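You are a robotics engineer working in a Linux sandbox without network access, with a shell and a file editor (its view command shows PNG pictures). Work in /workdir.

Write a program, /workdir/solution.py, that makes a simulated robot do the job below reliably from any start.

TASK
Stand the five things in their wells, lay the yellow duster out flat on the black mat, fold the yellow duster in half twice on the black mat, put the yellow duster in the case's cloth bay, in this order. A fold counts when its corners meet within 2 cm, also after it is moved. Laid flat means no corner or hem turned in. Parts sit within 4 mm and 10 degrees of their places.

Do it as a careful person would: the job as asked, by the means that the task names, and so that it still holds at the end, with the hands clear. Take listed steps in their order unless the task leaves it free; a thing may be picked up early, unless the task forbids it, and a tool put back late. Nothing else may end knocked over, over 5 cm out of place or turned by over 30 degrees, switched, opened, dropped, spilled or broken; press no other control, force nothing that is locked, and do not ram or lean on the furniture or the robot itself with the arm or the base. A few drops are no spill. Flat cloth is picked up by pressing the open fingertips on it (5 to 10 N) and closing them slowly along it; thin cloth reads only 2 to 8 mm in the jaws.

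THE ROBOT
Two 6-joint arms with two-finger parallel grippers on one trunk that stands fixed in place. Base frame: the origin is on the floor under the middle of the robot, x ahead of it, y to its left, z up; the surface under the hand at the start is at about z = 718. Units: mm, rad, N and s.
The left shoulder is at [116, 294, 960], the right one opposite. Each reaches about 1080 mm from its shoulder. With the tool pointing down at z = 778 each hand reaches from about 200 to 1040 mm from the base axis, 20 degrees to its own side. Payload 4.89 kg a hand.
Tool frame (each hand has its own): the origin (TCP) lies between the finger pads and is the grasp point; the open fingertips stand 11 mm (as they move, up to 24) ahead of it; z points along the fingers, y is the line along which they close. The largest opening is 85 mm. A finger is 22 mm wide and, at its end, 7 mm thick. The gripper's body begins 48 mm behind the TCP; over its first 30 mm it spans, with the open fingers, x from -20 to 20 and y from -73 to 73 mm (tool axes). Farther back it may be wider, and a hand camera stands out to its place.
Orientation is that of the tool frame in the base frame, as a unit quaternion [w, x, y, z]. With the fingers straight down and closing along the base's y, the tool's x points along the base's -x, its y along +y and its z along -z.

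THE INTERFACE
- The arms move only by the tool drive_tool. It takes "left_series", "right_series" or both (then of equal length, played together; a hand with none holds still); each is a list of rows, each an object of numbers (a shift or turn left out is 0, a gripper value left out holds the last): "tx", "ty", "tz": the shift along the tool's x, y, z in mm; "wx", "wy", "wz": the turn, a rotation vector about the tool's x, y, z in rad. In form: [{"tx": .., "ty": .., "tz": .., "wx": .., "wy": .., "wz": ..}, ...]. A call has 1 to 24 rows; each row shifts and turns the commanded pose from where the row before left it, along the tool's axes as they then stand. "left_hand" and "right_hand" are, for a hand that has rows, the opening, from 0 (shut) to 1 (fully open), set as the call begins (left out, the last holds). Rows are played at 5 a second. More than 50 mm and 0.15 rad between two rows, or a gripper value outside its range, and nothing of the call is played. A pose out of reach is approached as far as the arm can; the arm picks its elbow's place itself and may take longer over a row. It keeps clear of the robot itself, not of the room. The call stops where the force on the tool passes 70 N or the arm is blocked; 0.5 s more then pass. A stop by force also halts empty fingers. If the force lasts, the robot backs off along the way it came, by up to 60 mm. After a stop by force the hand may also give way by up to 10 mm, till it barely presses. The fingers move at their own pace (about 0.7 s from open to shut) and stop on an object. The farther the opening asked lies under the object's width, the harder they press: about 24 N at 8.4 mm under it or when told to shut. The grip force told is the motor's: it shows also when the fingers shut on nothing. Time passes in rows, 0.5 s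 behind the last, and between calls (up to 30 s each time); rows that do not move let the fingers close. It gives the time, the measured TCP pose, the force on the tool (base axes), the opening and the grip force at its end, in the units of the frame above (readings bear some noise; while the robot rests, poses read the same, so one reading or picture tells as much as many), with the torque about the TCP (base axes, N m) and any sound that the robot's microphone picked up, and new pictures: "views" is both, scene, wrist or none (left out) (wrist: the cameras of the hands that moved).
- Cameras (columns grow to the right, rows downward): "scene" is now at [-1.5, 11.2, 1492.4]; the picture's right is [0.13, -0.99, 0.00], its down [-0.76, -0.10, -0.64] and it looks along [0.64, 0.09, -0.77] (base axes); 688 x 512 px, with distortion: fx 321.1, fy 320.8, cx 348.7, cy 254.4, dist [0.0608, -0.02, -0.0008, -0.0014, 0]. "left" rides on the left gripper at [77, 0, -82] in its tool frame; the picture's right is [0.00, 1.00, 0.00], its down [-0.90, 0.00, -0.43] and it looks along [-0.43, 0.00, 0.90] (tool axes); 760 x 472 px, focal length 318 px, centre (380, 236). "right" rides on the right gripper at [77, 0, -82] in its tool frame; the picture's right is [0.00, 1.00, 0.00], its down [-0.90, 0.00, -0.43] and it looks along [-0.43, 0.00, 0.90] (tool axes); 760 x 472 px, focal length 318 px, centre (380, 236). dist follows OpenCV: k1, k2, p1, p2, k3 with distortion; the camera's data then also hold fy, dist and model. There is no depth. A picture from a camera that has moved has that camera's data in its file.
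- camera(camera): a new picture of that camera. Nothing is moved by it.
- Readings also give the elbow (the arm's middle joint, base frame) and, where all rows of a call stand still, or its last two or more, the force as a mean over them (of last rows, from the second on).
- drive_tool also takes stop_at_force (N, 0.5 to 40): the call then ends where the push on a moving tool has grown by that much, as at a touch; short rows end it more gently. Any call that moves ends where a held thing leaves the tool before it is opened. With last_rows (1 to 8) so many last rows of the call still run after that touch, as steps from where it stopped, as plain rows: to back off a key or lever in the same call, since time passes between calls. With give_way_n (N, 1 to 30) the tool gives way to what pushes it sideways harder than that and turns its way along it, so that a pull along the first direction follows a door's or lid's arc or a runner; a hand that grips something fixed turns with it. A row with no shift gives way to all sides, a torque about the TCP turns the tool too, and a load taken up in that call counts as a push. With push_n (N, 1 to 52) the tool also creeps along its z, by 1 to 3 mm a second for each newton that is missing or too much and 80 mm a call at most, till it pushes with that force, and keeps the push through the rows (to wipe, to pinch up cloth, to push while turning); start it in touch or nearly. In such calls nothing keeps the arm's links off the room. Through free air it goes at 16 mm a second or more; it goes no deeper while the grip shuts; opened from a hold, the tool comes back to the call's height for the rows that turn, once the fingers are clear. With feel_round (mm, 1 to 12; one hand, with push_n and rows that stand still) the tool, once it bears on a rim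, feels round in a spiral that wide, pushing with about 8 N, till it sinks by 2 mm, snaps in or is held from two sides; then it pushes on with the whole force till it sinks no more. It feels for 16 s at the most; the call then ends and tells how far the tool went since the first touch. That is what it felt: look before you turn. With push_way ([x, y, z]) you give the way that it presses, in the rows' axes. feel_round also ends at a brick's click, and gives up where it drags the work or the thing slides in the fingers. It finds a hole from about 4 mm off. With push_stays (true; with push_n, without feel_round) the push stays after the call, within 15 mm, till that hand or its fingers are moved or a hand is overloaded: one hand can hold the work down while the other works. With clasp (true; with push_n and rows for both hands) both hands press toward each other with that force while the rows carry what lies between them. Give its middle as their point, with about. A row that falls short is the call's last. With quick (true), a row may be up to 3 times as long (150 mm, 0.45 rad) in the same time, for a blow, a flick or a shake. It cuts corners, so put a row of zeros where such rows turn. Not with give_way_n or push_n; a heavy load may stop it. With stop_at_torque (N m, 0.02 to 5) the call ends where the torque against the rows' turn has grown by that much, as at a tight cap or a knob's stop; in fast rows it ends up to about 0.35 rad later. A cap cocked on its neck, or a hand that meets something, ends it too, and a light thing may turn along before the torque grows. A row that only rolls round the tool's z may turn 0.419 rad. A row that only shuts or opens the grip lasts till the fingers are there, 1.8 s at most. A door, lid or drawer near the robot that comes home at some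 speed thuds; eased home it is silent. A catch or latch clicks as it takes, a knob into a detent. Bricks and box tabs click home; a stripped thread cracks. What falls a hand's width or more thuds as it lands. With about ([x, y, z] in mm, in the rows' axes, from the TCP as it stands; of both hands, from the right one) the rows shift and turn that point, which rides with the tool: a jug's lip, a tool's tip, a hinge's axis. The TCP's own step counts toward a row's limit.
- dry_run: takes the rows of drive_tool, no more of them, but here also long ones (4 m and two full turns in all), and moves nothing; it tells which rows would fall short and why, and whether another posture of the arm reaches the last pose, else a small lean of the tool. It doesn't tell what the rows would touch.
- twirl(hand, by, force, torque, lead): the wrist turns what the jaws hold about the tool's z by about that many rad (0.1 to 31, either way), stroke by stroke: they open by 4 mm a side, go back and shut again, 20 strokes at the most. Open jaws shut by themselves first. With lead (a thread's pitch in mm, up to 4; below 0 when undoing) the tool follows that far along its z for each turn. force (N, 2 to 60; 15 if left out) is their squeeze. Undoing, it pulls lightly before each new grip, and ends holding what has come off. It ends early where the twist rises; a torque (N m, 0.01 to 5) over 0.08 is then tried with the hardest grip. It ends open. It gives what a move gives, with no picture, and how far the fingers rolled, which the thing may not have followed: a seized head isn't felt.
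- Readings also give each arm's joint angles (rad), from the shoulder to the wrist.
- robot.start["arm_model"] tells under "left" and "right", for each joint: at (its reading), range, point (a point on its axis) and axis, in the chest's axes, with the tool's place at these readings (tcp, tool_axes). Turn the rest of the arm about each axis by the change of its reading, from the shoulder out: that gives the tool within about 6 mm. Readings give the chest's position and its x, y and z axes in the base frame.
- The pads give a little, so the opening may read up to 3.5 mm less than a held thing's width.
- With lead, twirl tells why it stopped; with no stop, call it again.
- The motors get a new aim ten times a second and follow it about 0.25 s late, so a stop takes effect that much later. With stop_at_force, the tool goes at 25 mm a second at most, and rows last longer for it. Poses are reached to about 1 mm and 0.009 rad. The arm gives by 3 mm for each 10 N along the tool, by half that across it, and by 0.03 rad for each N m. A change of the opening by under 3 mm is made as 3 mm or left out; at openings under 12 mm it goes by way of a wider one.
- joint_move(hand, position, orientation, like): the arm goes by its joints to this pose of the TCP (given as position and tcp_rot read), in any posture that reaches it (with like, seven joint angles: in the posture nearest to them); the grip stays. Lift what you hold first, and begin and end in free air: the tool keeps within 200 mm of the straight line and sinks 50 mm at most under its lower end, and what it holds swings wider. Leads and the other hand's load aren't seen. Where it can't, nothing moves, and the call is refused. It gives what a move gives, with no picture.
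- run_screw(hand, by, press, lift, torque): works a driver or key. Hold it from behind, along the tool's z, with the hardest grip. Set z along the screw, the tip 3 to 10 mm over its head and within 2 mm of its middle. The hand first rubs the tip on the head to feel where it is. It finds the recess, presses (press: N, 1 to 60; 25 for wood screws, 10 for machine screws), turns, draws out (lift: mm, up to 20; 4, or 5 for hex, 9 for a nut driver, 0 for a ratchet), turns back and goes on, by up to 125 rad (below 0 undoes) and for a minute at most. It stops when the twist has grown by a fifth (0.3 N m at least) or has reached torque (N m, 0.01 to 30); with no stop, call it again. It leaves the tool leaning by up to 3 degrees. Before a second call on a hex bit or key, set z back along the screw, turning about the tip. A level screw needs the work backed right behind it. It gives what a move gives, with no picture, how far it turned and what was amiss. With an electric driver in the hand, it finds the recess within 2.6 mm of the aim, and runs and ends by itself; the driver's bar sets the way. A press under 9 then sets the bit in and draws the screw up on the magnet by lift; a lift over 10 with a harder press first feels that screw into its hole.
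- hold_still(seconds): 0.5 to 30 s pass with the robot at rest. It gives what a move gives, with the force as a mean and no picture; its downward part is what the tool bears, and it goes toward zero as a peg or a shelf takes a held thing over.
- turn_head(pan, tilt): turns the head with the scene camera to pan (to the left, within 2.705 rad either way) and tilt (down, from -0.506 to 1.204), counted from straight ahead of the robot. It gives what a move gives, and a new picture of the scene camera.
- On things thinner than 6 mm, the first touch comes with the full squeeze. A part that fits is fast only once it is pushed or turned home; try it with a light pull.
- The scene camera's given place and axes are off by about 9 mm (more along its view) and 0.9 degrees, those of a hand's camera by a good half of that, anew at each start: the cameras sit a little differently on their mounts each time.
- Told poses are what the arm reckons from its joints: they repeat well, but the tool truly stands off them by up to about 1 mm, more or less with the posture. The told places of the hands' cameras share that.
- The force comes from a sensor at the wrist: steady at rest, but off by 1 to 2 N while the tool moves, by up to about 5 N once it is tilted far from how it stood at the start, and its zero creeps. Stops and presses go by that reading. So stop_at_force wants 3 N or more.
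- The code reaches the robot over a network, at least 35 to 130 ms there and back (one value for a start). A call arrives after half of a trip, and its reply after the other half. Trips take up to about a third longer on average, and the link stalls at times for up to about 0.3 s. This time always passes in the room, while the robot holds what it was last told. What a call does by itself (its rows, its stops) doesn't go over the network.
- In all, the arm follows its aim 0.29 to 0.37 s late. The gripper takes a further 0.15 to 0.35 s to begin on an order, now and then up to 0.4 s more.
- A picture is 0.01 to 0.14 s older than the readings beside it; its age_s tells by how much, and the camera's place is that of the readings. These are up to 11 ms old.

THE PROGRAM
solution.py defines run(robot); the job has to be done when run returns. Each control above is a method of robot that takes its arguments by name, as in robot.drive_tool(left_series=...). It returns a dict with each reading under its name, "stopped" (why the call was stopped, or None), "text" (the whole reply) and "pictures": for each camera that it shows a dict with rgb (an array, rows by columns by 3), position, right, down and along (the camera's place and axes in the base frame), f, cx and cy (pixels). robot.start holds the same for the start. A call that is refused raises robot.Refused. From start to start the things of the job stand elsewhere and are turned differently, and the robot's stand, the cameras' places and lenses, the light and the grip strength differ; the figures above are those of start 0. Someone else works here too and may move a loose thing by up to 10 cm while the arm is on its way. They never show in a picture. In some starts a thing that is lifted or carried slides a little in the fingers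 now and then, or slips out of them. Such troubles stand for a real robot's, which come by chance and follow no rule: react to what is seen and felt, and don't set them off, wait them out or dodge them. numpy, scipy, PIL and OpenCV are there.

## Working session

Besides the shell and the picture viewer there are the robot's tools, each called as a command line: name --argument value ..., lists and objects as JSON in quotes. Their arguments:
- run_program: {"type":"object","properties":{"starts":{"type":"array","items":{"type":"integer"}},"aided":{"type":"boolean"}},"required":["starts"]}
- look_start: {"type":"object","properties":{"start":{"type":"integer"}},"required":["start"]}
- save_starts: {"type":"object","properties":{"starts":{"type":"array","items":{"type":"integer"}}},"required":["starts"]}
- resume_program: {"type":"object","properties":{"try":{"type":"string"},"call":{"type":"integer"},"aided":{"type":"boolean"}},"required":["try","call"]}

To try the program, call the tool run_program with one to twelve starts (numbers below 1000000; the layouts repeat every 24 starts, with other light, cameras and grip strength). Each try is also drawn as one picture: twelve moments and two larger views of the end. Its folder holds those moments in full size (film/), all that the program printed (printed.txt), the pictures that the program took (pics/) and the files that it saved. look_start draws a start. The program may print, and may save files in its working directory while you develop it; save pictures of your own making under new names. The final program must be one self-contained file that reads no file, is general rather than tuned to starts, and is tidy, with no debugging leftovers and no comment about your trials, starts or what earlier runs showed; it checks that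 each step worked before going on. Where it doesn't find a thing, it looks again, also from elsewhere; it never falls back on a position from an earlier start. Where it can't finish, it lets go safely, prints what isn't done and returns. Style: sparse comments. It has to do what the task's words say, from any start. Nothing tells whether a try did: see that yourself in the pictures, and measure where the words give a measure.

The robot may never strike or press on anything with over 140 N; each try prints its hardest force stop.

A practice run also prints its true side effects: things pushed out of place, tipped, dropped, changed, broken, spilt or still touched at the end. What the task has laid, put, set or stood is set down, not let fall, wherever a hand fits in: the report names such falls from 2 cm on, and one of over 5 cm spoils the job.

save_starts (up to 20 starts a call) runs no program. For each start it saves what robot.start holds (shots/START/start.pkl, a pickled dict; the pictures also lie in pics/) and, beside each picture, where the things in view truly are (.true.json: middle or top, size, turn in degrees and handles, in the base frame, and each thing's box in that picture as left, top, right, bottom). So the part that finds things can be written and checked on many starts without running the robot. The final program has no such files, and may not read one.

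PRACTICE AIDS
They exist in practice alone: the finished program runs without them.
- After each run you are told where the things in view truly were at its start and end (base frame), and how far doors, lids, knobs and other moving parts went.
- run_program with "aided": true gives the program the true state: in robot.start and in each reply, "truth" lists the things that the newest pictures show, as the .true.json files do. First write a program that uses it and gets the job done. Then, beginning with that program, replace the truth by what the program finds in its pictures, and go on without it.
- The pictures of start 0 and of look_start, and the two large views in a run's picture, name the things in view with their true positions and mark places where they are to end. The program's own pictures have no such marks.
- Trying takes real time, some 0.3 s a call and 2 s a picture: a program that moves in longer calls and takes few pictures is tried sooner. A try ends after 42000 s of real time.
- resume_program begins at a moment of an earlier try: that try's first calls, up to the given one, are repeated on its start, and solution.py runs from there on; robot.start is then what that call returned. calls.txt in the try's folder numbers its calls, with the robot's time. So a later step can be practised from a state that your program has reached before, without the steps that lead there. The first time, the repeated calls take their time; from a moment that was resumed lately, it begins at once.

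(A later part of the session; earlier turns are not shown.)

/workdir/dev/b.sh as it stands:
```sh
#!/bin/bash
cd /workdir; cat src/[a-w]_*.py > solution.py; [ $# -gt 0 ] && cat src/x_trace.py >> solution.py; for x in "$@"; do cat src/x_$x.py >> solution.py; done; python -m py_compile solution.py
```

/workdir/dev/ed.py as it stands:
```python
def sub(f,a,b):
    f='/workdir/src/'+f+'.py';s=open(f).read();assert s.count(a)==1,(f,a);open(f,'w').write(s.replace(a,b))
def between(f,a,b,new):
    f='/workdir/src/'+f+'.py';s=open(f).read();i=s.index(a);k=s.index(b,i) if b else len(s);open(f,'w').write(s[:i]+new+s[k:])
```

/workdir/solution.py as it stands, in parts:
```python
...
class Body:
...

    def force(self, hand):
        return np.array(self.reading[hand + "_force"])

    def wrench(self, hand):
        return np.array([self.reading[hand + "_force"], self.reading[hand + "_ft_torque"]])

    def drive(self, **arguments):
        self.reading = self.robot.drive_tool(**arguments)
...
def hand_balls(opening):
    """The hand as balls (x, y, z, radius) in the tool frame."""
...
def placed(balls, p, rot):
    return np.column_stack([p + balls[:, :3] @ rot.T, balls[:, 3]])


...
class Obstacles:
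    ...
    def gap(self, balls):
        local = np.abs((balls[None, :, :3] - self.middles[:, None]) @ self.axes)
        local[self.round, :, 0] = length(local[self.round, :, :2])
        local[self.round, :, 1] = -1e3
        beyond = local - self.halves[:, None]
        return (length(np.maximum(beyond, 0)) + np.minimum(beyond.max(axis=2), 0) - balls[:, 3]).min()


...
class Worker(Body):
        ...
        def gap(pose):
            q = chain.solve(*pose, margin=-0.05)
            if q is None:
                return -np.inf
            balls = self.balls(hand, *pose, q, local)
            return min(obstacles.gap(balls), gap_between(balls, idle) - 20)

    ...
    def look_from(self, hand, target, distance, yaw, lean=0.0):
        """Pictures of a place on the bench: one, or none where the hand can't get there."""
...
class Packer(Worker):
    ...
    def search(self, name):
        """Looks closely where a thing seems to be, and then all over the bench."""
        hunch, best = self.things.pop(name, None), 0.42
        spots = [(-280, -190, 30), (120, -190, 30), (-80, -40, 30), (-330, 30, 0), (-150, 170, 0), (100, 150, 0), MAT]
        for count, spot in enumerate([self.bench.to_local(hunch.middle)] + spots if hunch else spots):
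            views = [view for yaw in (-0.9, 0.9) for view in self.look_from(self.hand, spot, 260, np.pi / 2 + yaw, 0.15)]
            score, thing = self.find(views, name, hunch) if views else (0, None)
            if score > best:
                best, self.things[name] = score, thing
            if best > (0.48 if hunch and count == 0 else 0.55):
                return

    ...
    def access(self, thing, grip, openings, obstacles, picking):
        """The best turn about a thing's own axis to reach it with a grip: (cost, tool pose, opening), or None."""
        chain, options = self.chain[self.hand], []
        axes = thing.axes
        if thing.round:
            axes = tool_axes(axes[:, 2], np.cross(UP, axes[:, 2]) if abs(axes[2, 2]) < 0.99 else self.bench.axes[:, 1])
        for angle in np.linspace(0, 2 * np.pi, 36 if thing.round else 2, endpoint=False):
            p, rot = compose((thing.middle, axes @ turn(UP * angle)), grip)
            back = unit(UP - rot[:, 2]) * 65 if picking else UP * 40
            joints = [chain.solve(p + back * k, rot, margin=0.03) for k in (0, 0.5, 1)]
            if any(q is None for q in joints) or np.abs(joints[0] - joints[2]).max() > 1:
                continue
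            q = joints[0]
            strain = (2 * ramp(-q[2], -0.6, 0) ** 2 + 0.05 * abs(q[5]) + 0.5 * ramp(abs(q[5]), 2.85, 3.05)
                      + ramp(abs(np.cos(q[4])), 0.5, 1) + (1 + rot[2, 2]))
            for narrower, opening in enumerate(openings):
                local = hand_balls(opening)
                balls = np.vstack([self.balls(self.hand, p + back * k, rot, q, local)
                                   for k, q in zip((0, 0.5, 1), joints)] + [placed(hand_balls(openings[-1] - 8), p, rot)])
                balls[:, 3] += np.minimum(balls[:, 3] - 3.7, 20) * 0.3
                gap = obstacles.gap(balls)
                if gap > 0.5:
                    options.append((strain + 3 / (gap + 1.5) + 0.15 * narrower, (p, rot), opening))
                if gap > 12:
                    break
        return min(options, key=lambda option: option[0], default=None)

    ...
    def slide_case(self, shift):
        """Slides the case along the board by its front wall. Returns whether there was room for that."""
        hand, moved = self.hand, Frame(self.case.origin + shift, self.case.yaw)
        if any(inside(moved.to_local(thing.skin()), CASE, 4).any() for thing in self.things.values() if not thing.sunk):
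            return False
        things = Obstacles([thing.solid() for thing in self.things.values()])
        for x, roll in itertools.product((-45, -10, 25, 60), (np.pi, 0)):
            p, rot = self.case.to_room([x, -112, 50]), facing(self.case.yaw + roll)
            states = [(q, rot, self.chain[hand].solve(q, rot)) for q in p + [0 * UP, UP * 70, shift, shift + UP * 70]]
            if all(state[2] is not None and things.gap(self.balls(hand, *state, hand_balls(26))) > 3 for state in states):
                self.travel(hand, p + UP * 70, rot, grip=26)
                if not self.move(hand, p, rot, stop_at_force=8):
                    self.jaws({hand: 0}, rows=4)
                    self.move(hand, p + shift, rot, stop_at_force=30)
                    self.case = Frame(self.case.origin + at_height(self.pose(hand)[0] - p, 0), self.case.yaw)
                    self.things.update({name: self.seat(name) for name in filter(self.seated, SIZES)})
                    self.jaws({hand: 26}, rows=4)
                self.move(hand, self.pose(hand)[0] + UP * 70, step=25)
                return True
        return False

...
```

```bash
cd /workdir; sed -n 1700,2000p solution.py; awk 'length>120{print FILENAME": "FNR}' src/*.py
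```

```text
        rows += [(self.case.beyond(Frame([0, 0, 0], DIAGONAL)), *row) for row in course.in_case]
        for splay, roll in itertools.product((0, 0.2, -0.2, 0.4, -0.4, 0.6, -0.6), (0, np.pi)):
            path, last = [], None
            for frame, x, height, lean, opening in rows:
                axes = frame.axes @ turn([0, lean, 0])
                rot = axes @ turn([splay, 0, 0]) @ facing(np.pi / 2 + roll)
                p = frame.to_room([x, course.aside, height]) - rot[:, 2] * tip_reach(opening) - axes[:, 0] * opening / 2
                q = chain.solve(p, rot)
                if q is None or q[2] < 0.3 or path and np.abs(q - last).max() > 2.9:
                    break
                arm = self.balls(self.hand, p, rot, q, hand_balls(opening))
                if obstacles.gap(arm) < -1 or gap_between(arm, idle) < 35 or trunk.gap(arm[arm[:, 3] < 50]) < 25:
                    break
                path, last = path + [(p, rot)], q
            else:
                return abs(splay), path
        return np.inf, None

    def press(self, paths, opening):
        """Presses the open fingertips on the cloth where the paths begin."""
        poses = {hand: path[0] for hand, path in paths.items()}
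        self.send({hand: (p + UP * 70, rot) for hand, (p, rot) in poses.items()}, opening)
        self.follow({hand: [(p + UP * rise, rot) for rise in (12, 5, 0, 0, 0, 0)] for hand, (p, rot) in poses.items()},
                    step=20)
        self.jaws(dict.fromkeys(poses, opening), rows=3, push_n=6)

    def let_go(self, hands, opening=44):
        self.jaws(dict.fromkeys(hands, opening), rows=4)
        self.follow({hand: [compose(self.pose(hand), (UP * -60, np.eye(3)))] for hand in hands}, step=25)

    def carry(self, paths, step):
        """Takes what the hands hold to the end of the paths, or else back to where it was."""
        done = 1
        for _ in range(3):
            if not self.follow({hand: path[done:] for hand, path in paths.items()}, step=step):
                return
            done += np.argmin(sum(length([p for p, _ in path[done:]] - self.pose(h)[0]) for h, path in paths.items()))
        self.follow({hand: path[done:0:-1] for hand, path in paths.items()}, step=20)

    def shift(self, paths, opening, thickest, step):
        """Pinches the cloth and carries it along the paths. Returns the hands whose pinch was empty or too thick."""
        self.press(paths, opening)
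        self.jaws(dict.fromkeys(paths, 0), rows=5, push_n=6)
        poor = [hand for hand in paths if not 0.6 < self.width(hand) < thickest]
        if not poor:
            self.carry(paths, step)
        self.let_go(list(paths))
        return poor

    def axis(self, spread, course):
        """The line through the folded duster's middle, from its far end to the one that is to be clamped."""
        corners = spread.square()[0]
        middles = (corners + np.roll(corners, 1, axis=0)) / 2
        return max(((ends[i - 2], ends[i]) for ends in (middles, corners) for i in range(4)),
                   key=lambda line: unit(line[1] - line[0]) @ heading(self.open_side + course.facing))

    def slide_out(self, spread, size, track, course):
        """Presses on the folded duster and slides it till it hangs over the table's edge.

        track is a frame on that edge, in the bench frame. Returns the one on which the duster then truly lies.
        """
        for _ in range(4):
            far, near = self.axis(spread, course)
            angle = bearing(near - far)
            middle, goal = far + heading(angle) * size / 2, track.to_room([course.overhang - size / 2, 0, 0])
            askew = wrap(angle - track.yaw)
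            if np.all(np.abs((goal - middle) @ track.axes + UP * askew) < [4, 10, 0.06]):
                return Frame(far - heading(angle) * track.to_local(far)[0], angle)
            pivot = MAT if abs(askew) > 0.4 else middle
            legs = [(middle, askew), (pivot, askew), (pivot, 0), (goal + unit(goal - pivot) * 1.5, 0)]
            paths = next((paths for yaw in (track.yaw + np.pi / 2, track.yaw) for paths in self.paths(
                [(*p[:2], PINCH_LEVEL - 2, yaw + turned, 0, 0) for p, turned in legs])), None)
            if not paths:
                break
            self.press(paths, 60)
            self.follow({hand: [(at_height(p, self.pose(hand)[0][2]), rot) for p, rot in path]
                         for hand, path in paths.items()}, step=16, swing=0.11, push_n=6)
            self.open_side += sum(rotvec(self.pose(hand)[1] @ path[0][1].T)[2] for hand, path in paths.items())
            self.let_go(list(paths), 60)
            spread = self.find_cloth(goal)
        raise Trouble("the duster won't slide to the table's edge")

    def choose_track(self, spread, course, failed):
        """The handiest place on the table's edges from which the hand can follow the course."""
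        efforts = {}
        for edge, y in itertools.product(EDGES, np.arange(-105, 106, 21)):
            track = edge.beyond(Frame([0, y, 0], 0.0))
            splay = sum(self.edge_path(track.beyond(Frame([0, 15 * k, 0], 0.05 * k)), course)[0] for k in (-1, 0, 1))
            swing = abs(wrap(edge.yaw - self.open_side - course.facing)) * spread.share ** 2
            efforts[track] = (abs(track.to_local(spread.middle)[1]) + 130 * splay ** 2 + 500 * swing
                              + sum(200 for other in failed if length(other.origin - track.origin) < 50))
        return min(efforts.items(), key=lambda item: item[1])

    def clamp(self, spread, *courses):
        """Clamps all layers for the handiest of the courses. Returns the hand's path along it."""
        def stopped(i):
            return self.follow({self.hand: [path[i]] * 2}, step=12, grip={self.hand: CLAMP[i][3]})

        size, failed = length(np.subtract(*self.axis(spread, courses[0]))), []
        for _ in range(4):
            track, effort, course = min(((*self.choose_track(spread, course, failed), course) for course in courses),
                                        key=lambda choice: choice[1])
            if effort == np.inf:
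                break
            with contextlib.suppress(Trouble):
                self.track = self.slide_out(spread, size, track, course)
                if path := self.edge_path(self.track, course)[1]:
                    self.send({self.hand: path[0]}, CLAMP[0][3])
                    done = next((i for i in range(1, len(CLAMP)) if stopped(i)), len(CLAMP)) - 1
                    if CLAMP[done][3] == 0 and 0.6 < self.width(self.hand) < 8:
                        return path[done:]
                    for i in range(done, -1, -1):
                        stopped(i)
            failed.append(track)
            courses = [course._replace(overhang=course.overhang - 4) for course in courses]
            spread = self.find_cloth()
        raise Trouble("the duster could not be taken at the table's edge")

    def far_end_shift(self):
        """How far the end that lies on the mat has been drawn beyond its planned place."""
        planned = self.bench.beyond(self.track).beyond(Frame([FAR_END, 0, 0], 0.0))
        xs = np.arange(-50, 90)
        self.jaws({self.hand: 0})
        depth = cloth_depth(self.look(self.hand), planned.grid(xs, np.arange(-100, 100), 3), self.white, 0.15)[40:-40]
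        hem = xs[np.nonzero((depth[:, :-1] < 0) & (depth[:, 1:] > 0))[1]] + 0.5
        return planned.axes[:, 0] * (np.median(hem) if len(hem) > 40 else 0)

    def sweeps(self, spread, first, last, degrees, flip):
        """Paths that lift the duster by two holds on a hem, or by one, and draw it out over the mat."""
        a, b = (spread.ring[hold.index] + np.cross(UP, hold.along) * 8 for hold in (first, last))
        span, toward = length(b - a), np.radians(degrees)
        angle = bearing(b - a if span else first.along)
        end = angle + wrap(toward + flip * np.pi / 2 - angle)
        aside = (SIDE / 2 - MARGIN - span / 2) * (int(last.before_corner) - int(first.after_corner)) / 2 * (span > 0)
        drop = np.hypot(SIDE - 15, SIDE - MARGIN - span)
        level = PINCH_LEVEL + max(min(self.floor(a), self.floor(b)), 0)
        course = OVER_EDGE if degrees > 0 else AT_A_SLANT
        for leaning, short in ((0, 0), (flip, 0), (flip, -25), (0, 25), (0, 60)):
            beyond = (drop - 300) * 0.65 * (degrees > 0) - short
            places = [MAT + heading(end) * aside + heading(toward) * (130 + beyond - way) for way, _, _ in course]
            stations = [(*(a + b)[:2] / 2, height, angle, span, 0) for height in (level, level + 70)]
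            stations += [(*(spread.middle + MAT)[:2] / 2, drop + 40, angle, span, 0.3 * leaning),
                         (*places[0][:2], drop + 60, end, span, course[0][2] * leaning)]
            stations += [(*p[:2], height, end, span, lean * leaning) for p, (_, height, lean) in zip(places, course)][1:]
            yield from self.paths(stations)

    def shake_out(self, spread, shunned, draws):
        """Lifts and draws out the duster in the most promising way.

        Places where a pinch was poor are added to shunned; a draw that leaves it only nearly flat loses in worth.
        """
        def promise(choice):
            gaps = [length(spread.ring[hold.index] - place) for hold in choice[1:] for place in shunned]
            return choice[0] * (0.1 if min(gaps, default=99) < 25 else 1)

        tried, best = [], (0, None, None)
        for choice in sorted(spread.choices(), key=promise, reverse=True):
            _, first, last = choice
            if promise(choice) > best[0] and all(abs(first.index - i) + abs(last.index - k) > 20 for i, k in tried):
                tried.append((first.index, last.index))
                for draw, worth in sorted(draws.items(), key=lambda item: -item[1]):
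                    swing = wrap(np.radians(draw[0] + 90 * draw[1]) - bearing(first.along))
                    worth *= promise(choice) * (1 - abs(swing) / 15)
                    paths = worth > best[0] and next(self.sweeps(spread, first, last, *draw), None)
                    best = (worth, draw, paths) if paths else best
        _, draw, paths = best
        if not paths:
            raise Trouble("the duster is out of reach")
        thickest = 2.65 if len(shunned) < 2 and spread.share < 0.7 else 30
        before, places = list(shunned), {hand: self.bench.to_local(paths[hand][0][0]) * [1, 1, 0] for hand in paths}
        shunned += places.values()
        poor = self.shift(paths, 50, thickest, 45)
        shunned[:] = poor and before + [places[hand] for hand in poor]
        self.gathered = heading(np.radians(draw[0]))
        if spread.share > 0.85:
            draws[draw] *= 0.75
            draws.update({key: worth / max(draws.values()) for key, worth in draws.items()})

    def pat(self, spread):
        """Pushes corners of the open duster that stand up outward and down. Tells whether there were any."""
        curls = spread.curls()
        for corner in curls:
            outward = unit(corner - spread.middle)
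            paths = next(self.paths([(*(corner + outward * way)[:2], tip_reach(0) + height,
                                      bearing(outward) + np.pi / 2, 0, 0) for way, height in PAT]), None)
            if paths:
                with contextlib.suppress(Trouble):
                    self.send({hand: path[0] for hand, path in paths.items()}, 0)
                    self.carry(paths, 8)
        return bool(curls)

    def fold(self, spread):
        """Lifts the flat duster by its middle line and lays it down doubled."""
        corners = spread.square()[0]
        middles = (corners + np.roll(corners, 1, axis=0)) / 2 + 2 * self.gathered
        lines = sorted([middles[::2], middles[1::2]], key=lambda line: abs(line[1] - line[0])[1])
        for over_edge, toward, way, aside, (a, b) in itertools.product(
                (True, False), (np.pi / 2, np.pi), (90, 55, 20), (0, 35, -35), lines):
            track = Frame(MAT + turn(UP * toward) @ [way, aside, 0], toward)
            edge = -inside(track.grid(-np.arange(900), [0]), TABLE).sum()
            course = [(edge - 50, 205), (edge - 45, 120), (edge + 40, 95)] if over_edge else [
                (edge + 30, 205), (edge + 35, 170), (edge + 150, 130)]
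            course += [(-60, 62), (0, 42)]
            angle, span = bearing(b - a), length(b - a) - 40
            for swing in sorted((wrap(toward + side * np.pi / 2 - angle) for side in (-1, 1)), key=abs):
                stations = [(*(a + b)[:2] / 2, height, angle, span, 0) for height in (PINCH_LEVEL, course[0][1])]
                stations += [(*track.to_room([x, 0, height]), angle + swing, span, 0) for x, height in course]
                for paths in self.paths(stations):
                    self.open_side = toward + np.pi
                    return self.shift(paths, 44, 6, 22)
        raise Trouble("the duster is out of reach")

    def fold_again(self, spread):
        """Takes the halved duster by one end, near its loose corners, and turns that over onto the other."""
        path = self.clamp(spread, *(Course(side * np.pi / 2, 30, -13 * side, TURN_OVER, []) for side in (-1, 1)))
        self.carry({self.hand: path[:4]}, 20)
        # A deeper hold draws the far end along and also lengthens the held end, so its shift counts twice.
        # The hold also puckers the end, which draws its corners in.
        shift = 2 * self.far_end_shift() + 3 * heading(self.bench.yaw + self.open_side)
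        self.carry({self.hand: [(p + shift, rot) for p, rot in path[3:]]}, 20)
        self.let_go([self.hand])

    def stow(self, spread):
        """Lifts the folded duster by its four corners, so that they stay together, and draws it into the bay."""
        course = Course(wrap(self.open_side - self.track.yaw) / 2, 45, 0, HOIST, TOW)
        self.carry({self.hand: self.clamp(spread, course)}, 18)
        self.let_go([self.hand], TOW[-1][3])

    def stowed(self, spread):
        """Whether the duster lies in the bay, folded, with its corners together."""
        corners, stray = spread.square()
        within = inside(self.case.to_local(self.bench.to_room(spread.ring)), BAY).all()
        if not (within and spread.smooth() and stray < 18 and 0.215 < spread.share < 0.285):
            return False
        corner = Frame(at_height(corners[np.argmax(corners @ heading(DIAGONAL))], BAY_FLOOR + 3), DIAGONAL)
        views = [view for yaw in (-0.8, 0, 0.8)
                 for view in self.look_from(self.hand, corner.to_room([-20, 0, 0]), 170, DIAGONAL + np.pi + yaw, 0.42)]
        return corner_gap(views, self.bench.beyond(corner), self.white) < 21.5

    def fold_and_stow(self):
        """Goes on from what each look shows, and begins anew from the flat duster where a step has gone wrong."""
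        made, shunned, draws, target = -1, [], dict(DRAWS), MAT
        for looks_left in range(80, 0, -1):
            spread = self.find_cloth(target)
            if self.pat(spread):
                spread = self.find_cloth()
            folds, target = spread.folds(), MAT
            if made == 2 and self.stowed(spread):
                return
            if made == 2 and looks_left < 20:
                break
            made = folds if folds is not None and folds <= made + 1 and on_mat(spread.ring).all() else -1
            try:
                if made < 0:
                    self.shake_out(spread, shunned, draws)
                elif made < 2:
                    draws = dict(DRAWS)
                    (self.fold_again if made else self.fold)(spread)
                else:
                    self.stow(spread)
                    target = self.bench.to_local(self.case.to_room([30, 0, 0]))
            except Trouble as trouble:
                print(f"Looking again: {trouble}.")
        raise Trouble("the duster won't lie flat" if made < 0 else "the duster won't stay folded")


# ---------------------------------------------------------------- the job

def stand_clear(worker):
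    """Sets down whatever the hands still hold, and takes them away from the work."""
    for hand in HANDS:
        with contextlib.suppress(Trouble, worker.robot.Refused):
            if worker.reading[hand + "_grip_force"] > 8:
                worker.move(hand, at_height(worker.pose(hand)[0], worker.bench.origin[2] + 40), stop_at_force=6)
                worker.let_go([hand], worker.width(hand) + 20)
    for hand in HANDS:
        with contextlib.suppress(Trouble, worker.robot.Refused):
            worker.park(hand)


def run(robot):
    worker = Folder(robot)
    steps = {"stand the five things in their wells": lambda: worker.pack(worker.survey()),
             "flatten, fold and stow the duster": worker.fold_and_stow}
    try:
        for name in list(steps):
            steps[name]()
            del steps[name]
        print("Done: the five things stand in their wells and the duster lies folded in its bay.")
    except (Trouble, robot.Refused) as trouble:
        print(f"Stopped: {trouble}. Not done: {'; '.join(steps)}.")
    if worker.case:
        stand_clear(worker)
src/g_pack.py: 84
src/g_pack.py: 119
src/g_pack.py: 317
src/h_fold.py: 255
src/x_common.py: 5
src/x_common.py: 9
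src/x_common.py: 14
src/x_common.py: 43
src/x_e.py: 14
src/x_exp1.py: 7
src/x_exp1.py: 26
src/x_exp2.py: 24
src/x_exp3.py: 7
src/x_exp3.py: 10
src/x_exp3.py: 11
src/x_exp5.py: 16
src/x_exp8.py: 14
src/x_f2.py: 16
src/x_g.py: 14
src/x_g.py: 15
src/x_g.py: 16
src/x_g.py: 20
src/x_h.py: 2
src/x_h.py: 5
src/x_h.py: 15
src/x_h.py: 18
src/x_h.py: 24
src/x_h.py: 36
src/x_h.py: 42
src/x_h.py: 50
src/x_h.py: 55
src/x_h.py: 57
src/x_h.py: 65
src/x_h.py: 66
src/x_p1.py: 10
src/x_p2.py: 13
src/x_p2.py: 23
src/x_p2.py: 27
src/x_p2.py: 30
src/x_p3.py: 2
src/x_p3.py: 13
src/x_p3.py: 23
src/x_p4.py: 8
src/x_p4.py: 10
src/x_p4.py: 12
src/x_p4.py: 23
src/x_p4.py: 25
src/x_p4.py: 26
src/x_p5.py: 3
src/x_p5.py: 5
src/x_p5.py: 6
src/x_p5.py: 7
src/x_p6.py: 5
src/x_p6.py: 6
src/x_rel.py: 3
src/x_rel.py: 10
src/x_rel.py: 17
src/x_rel.py: 19
src/x_rel.py: 20
src/x_trace.py: 4
src/x_trace.py: 17
src/x_trace.py: 21
src/x_trace.py: 32
src/x_trace.py: 33
src/x_trace.py: 34
src/x_trace.py: 35
src/x_trace.py: 44
src/x_trace.py: 54
src/x_trace.py: 56
src/x_trace.py: 58
src/x_trace.py: 59
src/x_trace.py: 63
src/x_trace.py: 69
src/x_trace.py: 70
```

```bash
cd /workdir; cat > /tmp/e.py <<'EOF'
exec(open('dev/ed.py').read())
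sub('a_base','''    def force(self, hand):
        return np.array(self.reading[hand + "_force"])

    def wrench(self, hand):
        return np.array([self.reading[hand + "_force"], self.reading[hand + "_ft_torque"]])

''','')
sub('g_pack','''            views = [view for yaw in (-0.9, 0.9) for view in self.look_from(self.hand, spot, 260, np.pi / 2 + yaw, 0.15)]
''','''            views = [view for yaw in (-0.9, 0.9)
                     for view in self.look_from(self.hand, spot, 260, np.pi / 2 + yaw, 0.15)]
''')
sub('g_pack','''                balls = np.vstack([self.balls(self.hand, p + back * k, rot, q, local)
                                   for k, q in zip((0, 0.5, 1), joints)] + [placed(hand_balls(openings[-1] - 8), p, rot)])
''','''                balls = [self.balls(self.hand, p + back * k, rot, q, local) for k, q in zip((0, 0.5, 1), joints)]
                balls = np.vstack(balls + [placed(hand_balls(openings[-1] - 8), p, rot)])
''')
sub('g_pack','''            if all(state[2] is not None and things.gap(self.balls(hand, *state, hand_balls(26))) > 3 for state in states):
''','''            if all(state[2] is not None and things.gap(self.balls(hand, *state, hand_balls(26))) > 3
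                   for state in states):
''')
sub('h_fold','''            stations += [(*p[:2], height, end, span, lean * leaning) for p, (_, height, lean) in zip(places, course)][1:]
''','''            stations += [(*p[:2], z, end, span, lean * leaning) for p, (_, z, lean) in zip(places, course)][1:]
''')
EOF
python /tmp/e.py; dev/b.sh; awk 'length>120' solution.py | wc -l; python - <<'EOF'
import ast,re
s=open('/workdir/solution.py').read()
t=ast.parse(s)
names=set()
for n in ast.walk(t):
    if isinstance(n,(ast.FunctionDef,ast.ClassDef)): names.add(n.name)
for n in t.body:
    if isinstance(n,ast.Assign):
        for x in ast.walk(n.targets[0]):
            if isinstance(x,ast.Name): names.add(x.id)
for n in sorted(names):
    if len(re.findall(r'\b'+n+r'\b',s))<2: print('unused',n)
EOF
python -m pyflakes solution.py 2>&1 | head; grep -n "\.force(\|\.wrench(" solution.py; grep -n "truth\|open(" solution.py
```

```text
0
unused run
python3.13: No module named pyflakes
```

run_program --starts '[5000,5001,5002,5003,5004,5005,5006,5007,5008,5009,5010,5011]'

```text
start 5000: the program ran to its end; ended at 846 s after 355 calls; force stops 0; side effects: none; picture: runs/092_start5000/film.png
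truly, at the start (base frame, mm): brass slide middle [949.0, 611.0, 757.0], turned 122.0 degrees; fret paste tin middle [777.0, 438.0, 759.0], turned -136.0 degrees; pocket tuner middle [854.0, 463.0, 762.0], turned 30.0 degrees; gloss cleaner bottle middle [931.0, 508.0, 782.0], turned 37.0 degrees; string oil bottle middle [657.0, 271.0, 773.0], turned -177.0 degrees; yellow duster middle [682.0, 3.0, 745.0], its own corners [[608.0, -55.0, 728.0], [688.0, 4.0, 732.0], [812.0, 63.0, 728.0], [662.0, -65.0, 728.0]], 30% lying open; black mat top [650.0, -22.0, 727.0], turned 50.0 degrees; case's cloth bay top [912.0, 234.0, 744.0], turned -130.0 degrees; plectrum middle [686.0, 853.0, 767.0], turned -92.0 degrees
truly, at the end (base frame, mm): brass slide middle [997.0, 352.0, 781.0], turned 63.0 degrees; fret paste tin middle [1043.0, 406.0, 771.0], turned -137.0 degrees; pocket tuner middle [973.0, 425.0, 774.0], turned 50.0 degrees; gloss cleaner bottle middle [1103.0, 358.0, 794.0], turned 37.0 degrees; string oil bottle middle [1057.0, 305.0, 785.0], turned 174.0 degrees; yellow duster middle [911.0, 235.0, 748.0], its own corners [[806.0, 219.0, 747.0], [810.0, 221.0, 745.0], [811.0, 222.0, 754.0], [808.0, 223.0, 752.0]], 26% lying open; black mat top [650.0, -22.0, 727.0], turned 50.0 degrees; case's cloth bay top [912.0, 234.0, 744.0], turned -130.0 degrees
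truly, parts that move: cassette winder crank turns from 0 (shut) to 360 (open) degrees: -0 at the start, -0 to -0 on the way, -0 at the end
Done: the five things stand in their wells and the duster lies folded in its bay.

start 5001: the program ran to its end; ended at 615 s after 275 calls; force stops 0; side effects: none; picture: runs/092_start5001/film.png
truly, at the start (base frame, mm): brass slide middle [736.0, 506.0, 755.0], turned -48.0 degrees; fret paste tin middle [958.0, 671.0, 733.0], turned 134.0 degrees; pocket tuner middle [695.0, 440.0, 748.0], turned -158.0 degrees; gloss cleaner bottle middle [593.0, 404.0, 755.0], turned 106.0 degrees; string oil bottle middle [811.0, 482.0, 759.0], turned 139.0 degrees; yellow duster middle [654.0, 95.0, 730.0], its own corners [[581.0, 72.0, 713.0], [646.0, 125.0, 718.0], [777.0, 127.0, 713.0], [638.0, 14.0, 714.0]], 32% lying open; black mat top [595.0, 69.0, 713.0], turned 48.0 degrees; case's cloth bay top [864.0, 318.0, 730.0], turned -132.0 degrees; coiled lead middle [881.0, -196.0, 1273.0], turned -132.0 degrees; coiled lead middle [895.0, -329.0, 1123.0], turned -42.0 degrees
truly, at the end (base frame, mm): brass slide middle [953.0, 434.0, 767.0], turned -68.0 degrees; fret paste tin middle [1000.0, 486.0, 757.0], turned 114.0 degrees; pocket tuner middle [929.0, 507.0, 760.0], turned -133.0 degrees; gloss cleaner bottle middle [1057.0, 437.0, 779.0], turned 99.0 degrees; string oil bottle middle [1012.0, 385.0, 771.0], turned 178.0 degrees; yellow duster middle [858.0, 318.0, 733.0], its own corners [[757.0, 307.0, 737.0], [754.0, 310.0, 733.0], [755.0, 312.0, 732.0], [757.0, 313.0, 730.0]], 27% lying open; black mat top [595.0, 69.0, 713.0], turned 48.0 degrees; case's cloth bay top [864.0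, 318.0, 730.0], turned -132.0 degrees
truly, parts that move: cassette winder crank turns from 0 (shut) to 360 (open) degrees: -0 at the start, -0 to -0 on the way, -0 at the end
Done: the five things stand in their wells and the duster lies folded in its bay.

start 5002: the program ran to its end; ended at 688 s after 308 calls; force stops 0; side effects: none; picture: runs/092_start5002/film.png
truly, at the start (base frame, mm): brass slide middle [834.0, 573.0, 735.0], turned 44.0 degrees; fret paste tin middle [882.0, 501.0, 755.0], turned 38.0 degrees; pocket tuner middle [697.0, 338.0, 758.0], turned 93.0 degrees; gloss cleaner bottle middle [796.0, 436.0, 778.0], turned 2.0 degrees; string oil bottle middle [789.0, 506.0, 757.0], turned 136.0 degrees; yellow duster middle [594.0, -8.0, 739.0], its own corners [[532.0, -71.0, 724.0], [583.0, 14.0, 724.0], [712.0, 58.0, 724.0], [588.0, -93.0, 724.0]], 28% lying open; black mat top [599.0, 9.0, 723.0], turned 44.0 degrees; case's cloth bay top [883.0, 241.0, 740.0], turned -136.0 degrees; coiled lead middle [868.0, -273.0, 1284.0], turned -136.0 degrees
truly, at the end (base frame, mm): brass slide middle [979.0, 352.0, 777.0], turned 139.0 degrees; fret paste tin middle [1030.0, 400.0, 767.0], turned -93.0 degrees; pocket tuner middle [961.0, 427.0, 770.0], turned 44.0 degrees; gloss cleaner bottle middle [1085.0, 347.0, 790.0], turned -8.0 degrees; string oil bottle middle [1035.0, 297.0, 781.0], turned 128.0 degrees; yellow duster middle [885.0, 242.0, 744.0], its own corners [[783.0, 245.0, 745.0], [781.0, 240.0, 743.0], [781.0, 242.0, 741.0], [788.0, 240.0, 747.0]], 27% lying open; black mat top [599.0, 9.0, 723.0], turned 44.0 degrees; case's cloth bay top [883.0, 241.0, 740.0], turned -136.0 degrees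; coiled lead middle [874.0, -407.0, 1134.0], turned -46.0 degrees
truly, parts that move: cassette winder crank turns from 0 (shut) to 360 (open) degrees: -0 at the start, -0 to -0 on the way, -0 at the end
Done: the five things stand in their wells and the duster lies folded in its bay.

start 5003: the program ran to its end; ended at 2485 s after 1043 calls; force stops 0; side effects: none; picture: runs/092_start5003/film.png
truly, at the start (base frame, mm): brass slide middle [876.0, 408.0, 753.0], turned 139.0 degrees; fret paste tin middle [868.0, 312.0, 755.0], turned -162.0 degrees; pocket tuner middle [701.0, 190.0, 758.0], turned -37.0 degrees; gloss cleaner bottle middle [819.0, 368.0, 765.0], turned -143.0 degrees; string oil bottle middle [940.0, 491.0, 749.0], turned 9.0 degrees; yellow duster middle [711.0, -66.0, 739.0], its own corners [[636.0, -86.0, 724.0], [718.0, -59.0, 729.0], [862.0, -46.0, 724.0], [670.0, -164.0, 724.0]], 32% lying open; black mat top [646.0, -92.0, 723.0], turned 42.0 degrees; case's cloth bay top [939.0, 128.0, 740.0], turned -138.0 degrees
truly, at the end (base frame, mm): brass slide middle [1038.0, 234.0, 777.0], turned -120.0 degrees; fret paste tin middle [1091.0, 282.0, 767.0], turned 77.0 degrees; pocket tuner middle [1023.0, 309.0, 770.0], turned -138.0 degrees; gloss cleaner bottle middle [1144.0, 225.0, 789.0], turned 160.0 degrees; string oil bottle middle [1091.0, 178.0, 781.0], turned -174.0 degrees; yellow duster middle [666.0, -205.0, 727.0], its own corners [[668.0, -105.0, 725.0], [667.0, -106.0, 724.0], [672.0, -97.0, 732.0], [675.0, -94.0, 727.0]], 26% lying open; black mat top [646.0, -92.0, 723.0], turned 42.0 degrees; case's cloth bay top [939.0, 128.0, 740.0], turned -138.0 degrees; coiled lead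 middle [904.0, -519.0, 1133.0], turned -48.0 degrees
truly, parts that move: cassette winder crank turns from 0 (shut) to 360 (open) degrees: -0 at the start, -0 to -0 on the way, -0 at the end
could not be taken at the table's edge.
Looking again: the duster could not be taken at the table's edge.
Looking again: the duster could not be taken at the table's edge.
Looking again: the duster could not be taken at the table's edge.
Looking again: the duster could not be taken at the table's edge.
Looking again: the duster could not be taken at the table's edge.
Looking again: the duster could not be taken at the table's edge.
Looking again: the duster could not be taken at the table's edge.
Looking again: the duster could not be taken at the table's edge.
Looking again: the duster could not be taken at the table's edge.
Looking again: the duster could not be taken at the table's edge.
Looking again: the duster could not be taken at the table's edge.
Looking again: the duster could not be taken at the table's edge.
Looking again: the duster could not be taken at the table's edge.
Looking again: the duster could not be taken at the table's edge.
Looking again: the duster could not be taken at the table's edge.
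Looking again: the duster could not be taken at the table's edge.
Looking again: the duster could not be taken at the table's edge.
Looking again: the duster could not be taken at the table's edge.
Looking again: the duster could not be taken at the table's edge.
Looking again: the duster could not be taken at the table's edge.
Looking again: the duster could not be taken at the table's edge.
Looking again: the duster could not be taken at the table's edge.
Looking again: the duster could not be taken at the table's edge.
Looking again: the duster could not be taken at the table's edge.
Looking again: the duster could not be taken at the table's edge.
Looking again: the duster could not be taken at the table's edge.
Looking again: the duster could not be taken at the table's edge.
Looking again: the duster could not be taken at the table's edge.
Looking again: the duster could not be taken at the table's edge.
Looking again: the duster could not be taken at the table's edge.
Looking again: the duster could not be taken at the table's edge.
Looking again: the duster could not be taken at the table's edge.
Looking again: the duster could not be taken at the table's edge.
Looking again: the duster could not be taken at the table's edge.
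Looking again: the duster could not be taken at the table's edge.
Looking again: the duster could not be taken at the table's edge.
Stopped: the duster won't stay folded. Not done: flatten, fold and stow the duster.

start 5004: the program ran to its end; ended at 616 s after 274 calls; force stops 0; side effects: none; picture: runs/092_start5004/film.png
truly, at the start (base frame, mm): brass slide middle [699.0, 383.0, 745.0], turned 160.0 degrees; fret paste tin middle [805.0, 353.0, 747.0], turned -38.0 degrees; pocket tuner middle [886.0, 566.0, 738.0], turned 89.0 degrees; gloss cleaner bottle middle [728.0, 332.0, 770.0], turned -155.0 degrees; string oil bottle middle [882.0, 448.0, 761.0], turned -28.0 degrees; yellow duster middle [613.0, -54.0, 734.0], its own corners [[553.0, -117.0, 716.0], [619.0, -45.0, 716.0], [722.0, 18.0, 716.0], [616.0, -136.0, 718.0]], 31% lying open; black mat top [597.0, -79.0, 715.0], turned 49.0 degrees; case's cloth bay top [862.0, 174.0, 732.0], turned -131.0 degrees
truly, at the end (base frame, mm): brass slide middle [948.0, 291.0, 769.0], turned 150.0 degrees; fret paste tin middle [996.0, 345.0, 759.0], turned -17.0 degrees; pocket tuner middle [925.0, 364.0, 762.0], turned 49.0 degrees; gloss cleaner bottle middle [1054.0, 296.0, 782.0], turned -125.0 degrees; string oil bottle middle [1008.0, 243.0, 773.0], turned 3.0 degrees; yellow duster middle [860.0, 176.0, 736.0], its own corners [[759.0, 165.0, 735.0], [760.0, 165.0, 733.0], [760.0, 163.0, 746.0], [756.0, 166.0, 743.0]], 26% lying open; black mat top [597.0, -79.0, 715.0], turned 49.0 degrees; case's cloth bay top [862.0, 174.0, 732.0], turned -131.0 degrees; plectrum middle [642.0, 796.0, 755.0], turned -93.0 degrees; coiled lead middle [904.0, -473.0, 1125.0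], turned -41.0 degrees; pick dish middle [654.0, 807.0, 760.0], turned 49.0 degrees
truly, parts that move: cassette winder crank turns from 0 (shut) to 360 (open) degrees: -0 at the start, -0 to -0 on the way, -0 at the end
Done: the five things stand in their wells and the duster lies folded in its bay.

start 5005: the program ran to its end; ended at 695 s after 304 calls; force stops 0; side effects: none; picture: runs/092_start5005/film.png
truly, at the start (base frame, mm): brass slide middle [881.0, 414.0, 753.0], turned 144.0 degrees; fret paste tin middle [726.0, 219.0, 743.0], turned 18.0 degrees; pocket tuner middle [836.0, 288.0, 746.0], turned -24.0 degrees; gloss cleaner bottle middle [769.0, 344.0, 754.0], turned -59.0 degrees; string oil bottle middle [631.0, 207.0, 745.0], turned -159.0 degrees; yellow duster middle [623.0, -138.0, 731.0], its own corners [[548.0, -189.0, 712.0], [632.0, -130.0, 712.0], [742.0, -101.0, 712.0], [592.0, -197.0, 717.0]], 28% lying open; black mat top [581.0, -145.0, 711.0], turned 44.0 degrees; case's cloth bay top [868.0, 83.0, 728.0], turned -136.0 degrees; hand microphone middle [858.0, 585.0, 766.0], turned 47.0 degrees; care case job board middle [879.0, 174.0, 717.0], turned -136.0 degrees
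truly, at the end (base frame, mm): brass slide middle [965.0, 192.0, 765.0], turned 126.0 degrees; fret paste tin middle [1016.0, 241.0, 755.0], turned 38.0 degrees; pocket tuner middle [948.0, 267.0, 758.0], turned 44.0 degrees; gloss cleaner bottle middle [1071.0, 187.0, 778.0], turned -80.0 degrees; string oil bottle middle [1019.0, 138.0, 769.0], turned -169.0 degrees; yellow duster middle [868.0, 79.0, 732.0], its own corners [[767.0, 89.0, 729.0], [772.0, 82.0, 739.0], [764.0, 90.0, 733.0], [767.0, 83.0, 733.0]], 26% lying open; black mat top [581.0, -145.0, 711.0], turned 44.0 degrees; case's cloth bay top [868.0, 83.0, 728.0], turned -136.0 degrees; coiled lead middle [851.0, -565.0, 1121.0], turned -46.0 degrees; plectrum middle [706.0, 722.0, 751.0], turned -98.0 degrees; coiled lead middle [847.0, -431.0, 1271.0], turned -136.0 degrees; pick dish middle [718.0, 733.0, 756.0], turned 44.0 degrees
truly, parts that move: cassette winder crank turns from 0 (shut) to 360 (open) degrees: -0 at the start, -0 to -0 on the way, -0 at the end
Done: the five things stand in their wells and the duster lies folded in its bay.

start 5006: the program ran to its end; ended at 641 s after 286 calls; force stops 0; side effects: none; picture: runs/092_start5006/film.png
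truly, at the start (base frame, mm): brass slide middle [685.0, 492.0, 747.0], turned 50.0 degrees; fret paste tin middle [902.0, 676.0, 743.0], turned -24.0 degrees; pocket tuner middle [708.0, 426.0, 752.0], turned -50.0 degrees; gloss cleaner bottle middle [602.0, 275.0, 736.0], turned -42.0 degrees; string oil bottle middle [596.0, 395.0, 751.0], turned -109.0 degrees; yellow duster middle [556.0, 22.0, 734.0], its own corners [[504.0, -52.0, 718.0], [566.0, -3.0, 730.0], [670.0, 103.0, 718.0], [574.0, -70.0, 718.0]], 30% lying open; black mat top [593.0, 56.0, 717.0], turned 48.0 degrees; case's cloth bay top [862.0, 305.0, 734.0], turned -132.0 degrees; care case job board middle [865.0, 396.0, 723.0], turned -132.0 degrees
truly, at the end (base frame, mm): brass slide middle [950.0, 421.0, 771.0], turned 85.0 degrees; fret paste tin middle [997.0, 473.0, 761.0], turned -73.0 degrees; pocket tuner middle [927.0, 495.0, 764.0], turned -132.0 degrees; gloss cleaner bottle middle [1056.0, 424.0, 783.0], turned 20.0 degrees; string oil bottle middle [1009.0, 371.0, 775.0], turned -119.0 degrees; yellow duster middle [853.0, 310.0, 737.0], its own corners [[757.0, 299.0, 744.0], [750.0, 306.0, 737.0], [749.0, 303.0, 737.0], [751.0, 302.0, 735.0]], 26% lying open; black mat top [593.0, 56.0, 717.0], turned 48.0 degrees; case's cloth bay top [862.0, 305.0, 734.0], turned -132.0 degrees
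truly, parts that move: cassette winder crank turns from 0 (shut) to 360 (open) degrees: -0 at the start, -0 to -0 on the way, -0 at the end
Done: the five things stand in their wells and the duster lies folded in its bay.

start 5007: the program ran to its end; ended at 4018 s after 1639 calls; force stops 0; side effects: none; picture: runs/092_start5007/film.png
truly, at the start (base frame, mm): brass slide middle [891.0, 409.0, 768.0], turned -17.0 degrees; fret paste tin middle [1033.0, 489.0, 752.0], turned -138.0 degrees; pocket tuner middle [712.0, 217.0, 761.0], turned 1.0 degrees; gloss cleaner bottle middle [922.0, 521.0, 780.0], turned 57.0 degrees; string oil bottle middle [668.0, 255.0, 772.0], turned -170.0 degrees; yellow duster middle [635.0, -96.0, 743.0], its own corners [[563.0, -152.0, 727.0], [646.0, -69.0, 727.0], [760.0, -38.0, 727.0], [637.0, -181.0, 727.0]], 32% lying open; black mat top [635.0, -56.0, 726.0], turned 47.0 degrees; case's cloth bay top [909.0, 187.0, 743.0], turned -133.0 degrees
truly, at the end (base frame, mm): brass slide middle [1000.0, 301.0, 780.0], turned 12.0 degrees; fret paste tin middle [1049.0, 353.0, 770.0], turned -162.0 degrees; pocket tuner middle [979.0, 376.0, 773.0], turned 46.0 degrees; gloss cleaner bottle middle [1106.0, 301.0, 792.0], turned -11.0 degrees; string oil bottle middle [1057.0, 250.0, 784.0], turned -130.0 degrees; yellow duster middle [908.0, 188.0, 748.0], its own corners [[809.0, 186.0, 744.0], [812.0, 184.0, 759.0], [801.0, 191.0, 749.0], [810.0, 181.0, 744.0]], 26% lying open; black mat top [635.0, -56.0, 726.0], turned 47.0 degrees; case's cloth bay top [909.0, 187.0, 743.0], turned -133.0 degrees
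truly, parts that move: cassette winder crank turns from 0 (shut) to 360 (open) degrees: -0 at the start, -0 to -0 on the way, -0 at the end
Done: the five things stand in their wells and the duster lies folded in its bay.

start 5008: the program ran to its end; ended at 522 s after 230 calls; force stops 0; side effects: care duster on the floor; picture: runs/092_start5008/film.png
truly, at the start (base frame, mm): brass slide middle [701.0, 764.0, 758.0], turned -124.0 degrees; fret paste tin middle [648.0, 701.0, 754.0], turned -43.0 degrees; pocket tuner middle [825.0, 829.0, 751.0], turned 135.0 degrees; gloss cleaner bottle middle [621.0, 602.0, 783.0], turned -57.0 degrees; string oil bottle middle [632.0, 517.0, 774.0], turned 33.0 degrees; yellow duster middle [502.0, 203.0, 746.0], its own corners [[440.0, 157.0, 729.0], [512.0, 220.0, 729.0], [618.0, 251.0, 729.0], [478.0, 132.0, 730.0]], 28% lying open; black mat top [517.0, 217.0, 728.0], turned 48.0 degrees; case's cloth bay top [788.0, 465.0, 745.0], turned -132.0 degrees; coiled lead middle [803.0, -49.0, 1288.0], turned -132.0 degrees; coiled lead middle [816.0, -182.0, 1138.0], turned -42.0 degrees
truly, at the end (base frame, mm): brass slide middle [876.0, 580.0, 782.0], turned -145.0 degrees; fret paste tin middle [924.0, 633.0, 772.0], turned -55.0 degrees; pocket tuner middle [854.0, 655.0, 775.0], turned 48.0 degrees; gloss cleaner bottle middle [983.0, 583.0, 795.0], turned -106.0 degrees; string oil bottle middle [935.0, 531.0, 786.0], turned 95.0 degrees; yellow duster middle [290.0, 481.0, 22.0], its own corners [[231.0, 490.0, 9.0], [359.0, 508.0, 9.0], [233.0, 619.0, 16.0], [244.0, 352.0, 14.0]], 24% lying open; black mat top [517.0, 217.0, 728.0], turned 48.0 degrees; case's cloth bay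 top [788.0, 465.0, 745.0], turned -132.0 degrees
Stopped: the duster is not to be seen. Not done: flatten, fold and stow the duster.

start 5009: the program ran to its end; ended at 1985 s after 831 calls; force stops 0; side effects: none; picture: runs/092_start5009/film.png
truly, at the start (base frame, mm): brass slide middle [779.0, 551.0, 750.0], turned -147.0 degrees; fret paste tin middle [922.0, 663.0, 741.0], turned -52.0 degrees; pocket tuner middle [1009.0, 586.0, 743.0], turned 62.0 degrees; gloss cleaner bottle middle [799.0, 447.0, 775.0], turned -53.0 degrees; string oil bottle middle [689.0, 276.0, 766.0], turned 177.0 degrees; yellow duster middle [698.0, 50.0, 737.0], its own corners [[658.0, -31.0, 721.0], [695.0, 66.0, 721.0], [793.0, 137.0, 721.0], [730.0, -39.0, 721.0]], 31% lying open; black mat top [650.0, 16.0, 720.0], turned 51.0 degrees; case's cloth bay top [903.0, 281.0, 737.0], turned -129.0 degrees; care case job board middle [901.0, 372.0, 726.0], turned -129.0 degrees
truly, at the end (base frame, mm): brass slide middle [984.0, 402.0, 774.0], turned -156.0 degrees; fret paste tin middle [1028.0, 457.0, 764.0], turned -70.0 degrees; pocket tuner middle [957.0, 474.0, 767.0], turned 52.0 degrees; gloss cleaner bottle middle [1089.0, 411.0, 787.0], turned -63.0 degrees; string oil bottle middle [1045.0, 356.0, 778.0], turned 173.0 degrees; yellow duster middle [899.0, 276.0, 742.0], its own corners [[801.0, 269.0, 755.0], [799.0, 273.0, 751.0], [799.0, 266.0, 744.0], [798.0, 266.0, 742.0]], 26% lying open; black mat top [650.0, 16.0, 720.0], turned 51.0 degrees; case's cloth bay top [903.0, 281.0, 737.0], turned -129.0 degrees
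truly, parts that move: cassette winder crank turns from 0 (shut) to 360 (open) degrees: -0 at the start, -0 to -0 on the way, -0 at the end
Looking again: something has been moved.
Looking again: the tin slipped from the fingers.
Done: the five things stand in their wells and the duster lies folded in its bay.

start 5010: the program ran to its end; ended at 737 s after 313 calls; force stops 0; side effects: none; picture: runs/092_start5010/film.png
truly, at the start (base frame, mm): brass slide middle [931.0, 609.0, 765.0], turned -31.0 degrees; fret paste tin middle [773.0, 580.0, 755.0], turned -134.0 degrees; pocket tuner middle [758.0, 481.0, 758.0], turned 110.0 degrees; gloss cleaner bottle middle [658.0, 453.0, 777.0], turned -144.0 degrees; string oil bottle middle [719.0, 406.0, 769.0], turned -63.0 degrees; yellow duster middle [637.0, 159.0, 739.0], its own corners [[566.0, 115.0, 723.0], [645.0, 170.0, 723.0], [773.0, 181.0, 723.0], [613.0, 62.0, 724.0]], 32% lying open; black mat top [601.0, 121.0, 723.0], turned 45.0 degrees; case's cloth bay top [883.0, 355.0, 740.0], turned -135.0 degrees; coiled lead middle [881.0, -293.0, 1133.0], turned -45.0 degrees; coiled lead middle [874.0, -159.0, 1283.0], turned -135.0 degrees
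truly, at the end (base frame, mm): brass slide middle [976.0, 467.0, 777.0], turned 29.0 degrees; fret paste tin middle [1027.0, 517.0, 767.0], turned -144.0 degrees; pocket tuner middle [958.0, 542.0, 770.0], turned 45.0 degrees; gloss cleaner bottle middle [1082.0, 463.0, 789.0], turned -137.0 degrees; string oil bottle middle [1034.0, 415.0, 781.0], turned -13.0 degrees; yellow duster middle [878.0, 352.0, 743.0], its own corners [[776.0, 355.0, 742.0], [779.0, 355.0, 740.0], [776.0, 360.0, 751.0], [774.0, 362.0, 750.0]], 26% lying open; black mat top [601.0, 121.0, 723.0], turned 45.0 degrees; case's cloth bay top [883.0, 355.0, 740.0], turned -135.0 degrees
Done: the five things stand in their wells and the duster lies folded in its bay.

start 5011: the program ran to its end; ended at 737 s after 303 calls; force stops 0; side effects: none; picture: runs/092_start5011/film.png
truly, at the start (base frame, mm): brass slide middle [828.0, 182.0, 757.0], turned -76.0 degrees; fret paste tin middle [875.0, 287.0, 747.0], turned -55.0 degrees; pocket tuner middle [709.0, 140.0, 750.0], turned 137.0 degrees; gloss cleaner bottle middle [1013.0, 349.0, 758.0], turned -85.0 degrees; string oil bottle middle [697.0, 60.0, 761.0], turned 64.0 degrees; yellow duster middle [600.0, -179.0, 731.0], its own corners [[518.0, -243.0, 716.0], [579.0, -145.0, 716.0], [731.0, -124.0, 716.0], [604.0, -278.0, 716.0]], 32% lying open; black mat top [574.0, -197.0, 716.0], turned 39.0 degrees; case's cloth bay top [879.0, 7.0, 732.0], turned -141.0 degrees; care case job board middle [897.0, 96.0, 721.0], turned -141.0 degrees; coiled lead middle [815.0, -504.0, 1276.0], turned -141.0 degrees; care case middle [933.0, 51.0, 743.0], turned -141.0 degrees; coiled lead middle [808.0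, -638.0, 1126.0], turned -51.0 degrees
truly, at the end (base frame, mm): brass slide middle [981.0, 106.0, 769.0], turned -55.0 degrees; fret paste tin middle [1037.0, 150.0, 759.0], turned -67.0 degrees; pocket tuner middle [970.0, 183.0, 762.0], turned 39.0 degrees; gloss cleaner bottle middle [1087.0, 92.0, 782.0], turned -145.0 degrees; string oil bottle middle [1032.0, 48.0, 773.0], turned 74.0 degrees; yellow duster middle [872.0, 9.0, 736.0], its own corners [[769.0, 12.0, 735.0], [771.0, 12.0, 733.0], [772.0, 13.0, 748.0], [771.0, 15.0, 745.0]], 26% lying open; black mat top [574.0, -197.0, 716.0], turned 39.0 degrees; case's cloth bay top [876.0, 5.0, 732.0], turned -141.0 degrees; coiled lead middle [808.0, -638.0, 1126.0], turned -51.0 degrees; coiled lead middle [815.0, -504.0, 1276.0], turned -141.0 degrees; plectrum middle [770.0, 657.0, 755.0], turned -103.0 degrees
truly, parts that move: cassette winder crank turns from 0 (shut) to 360 (open) degrees: -0 at the start, -0 to -0 on the way, -0 at the end
Done: the five things stand in their wells and the duster lies folded in its bay.
```

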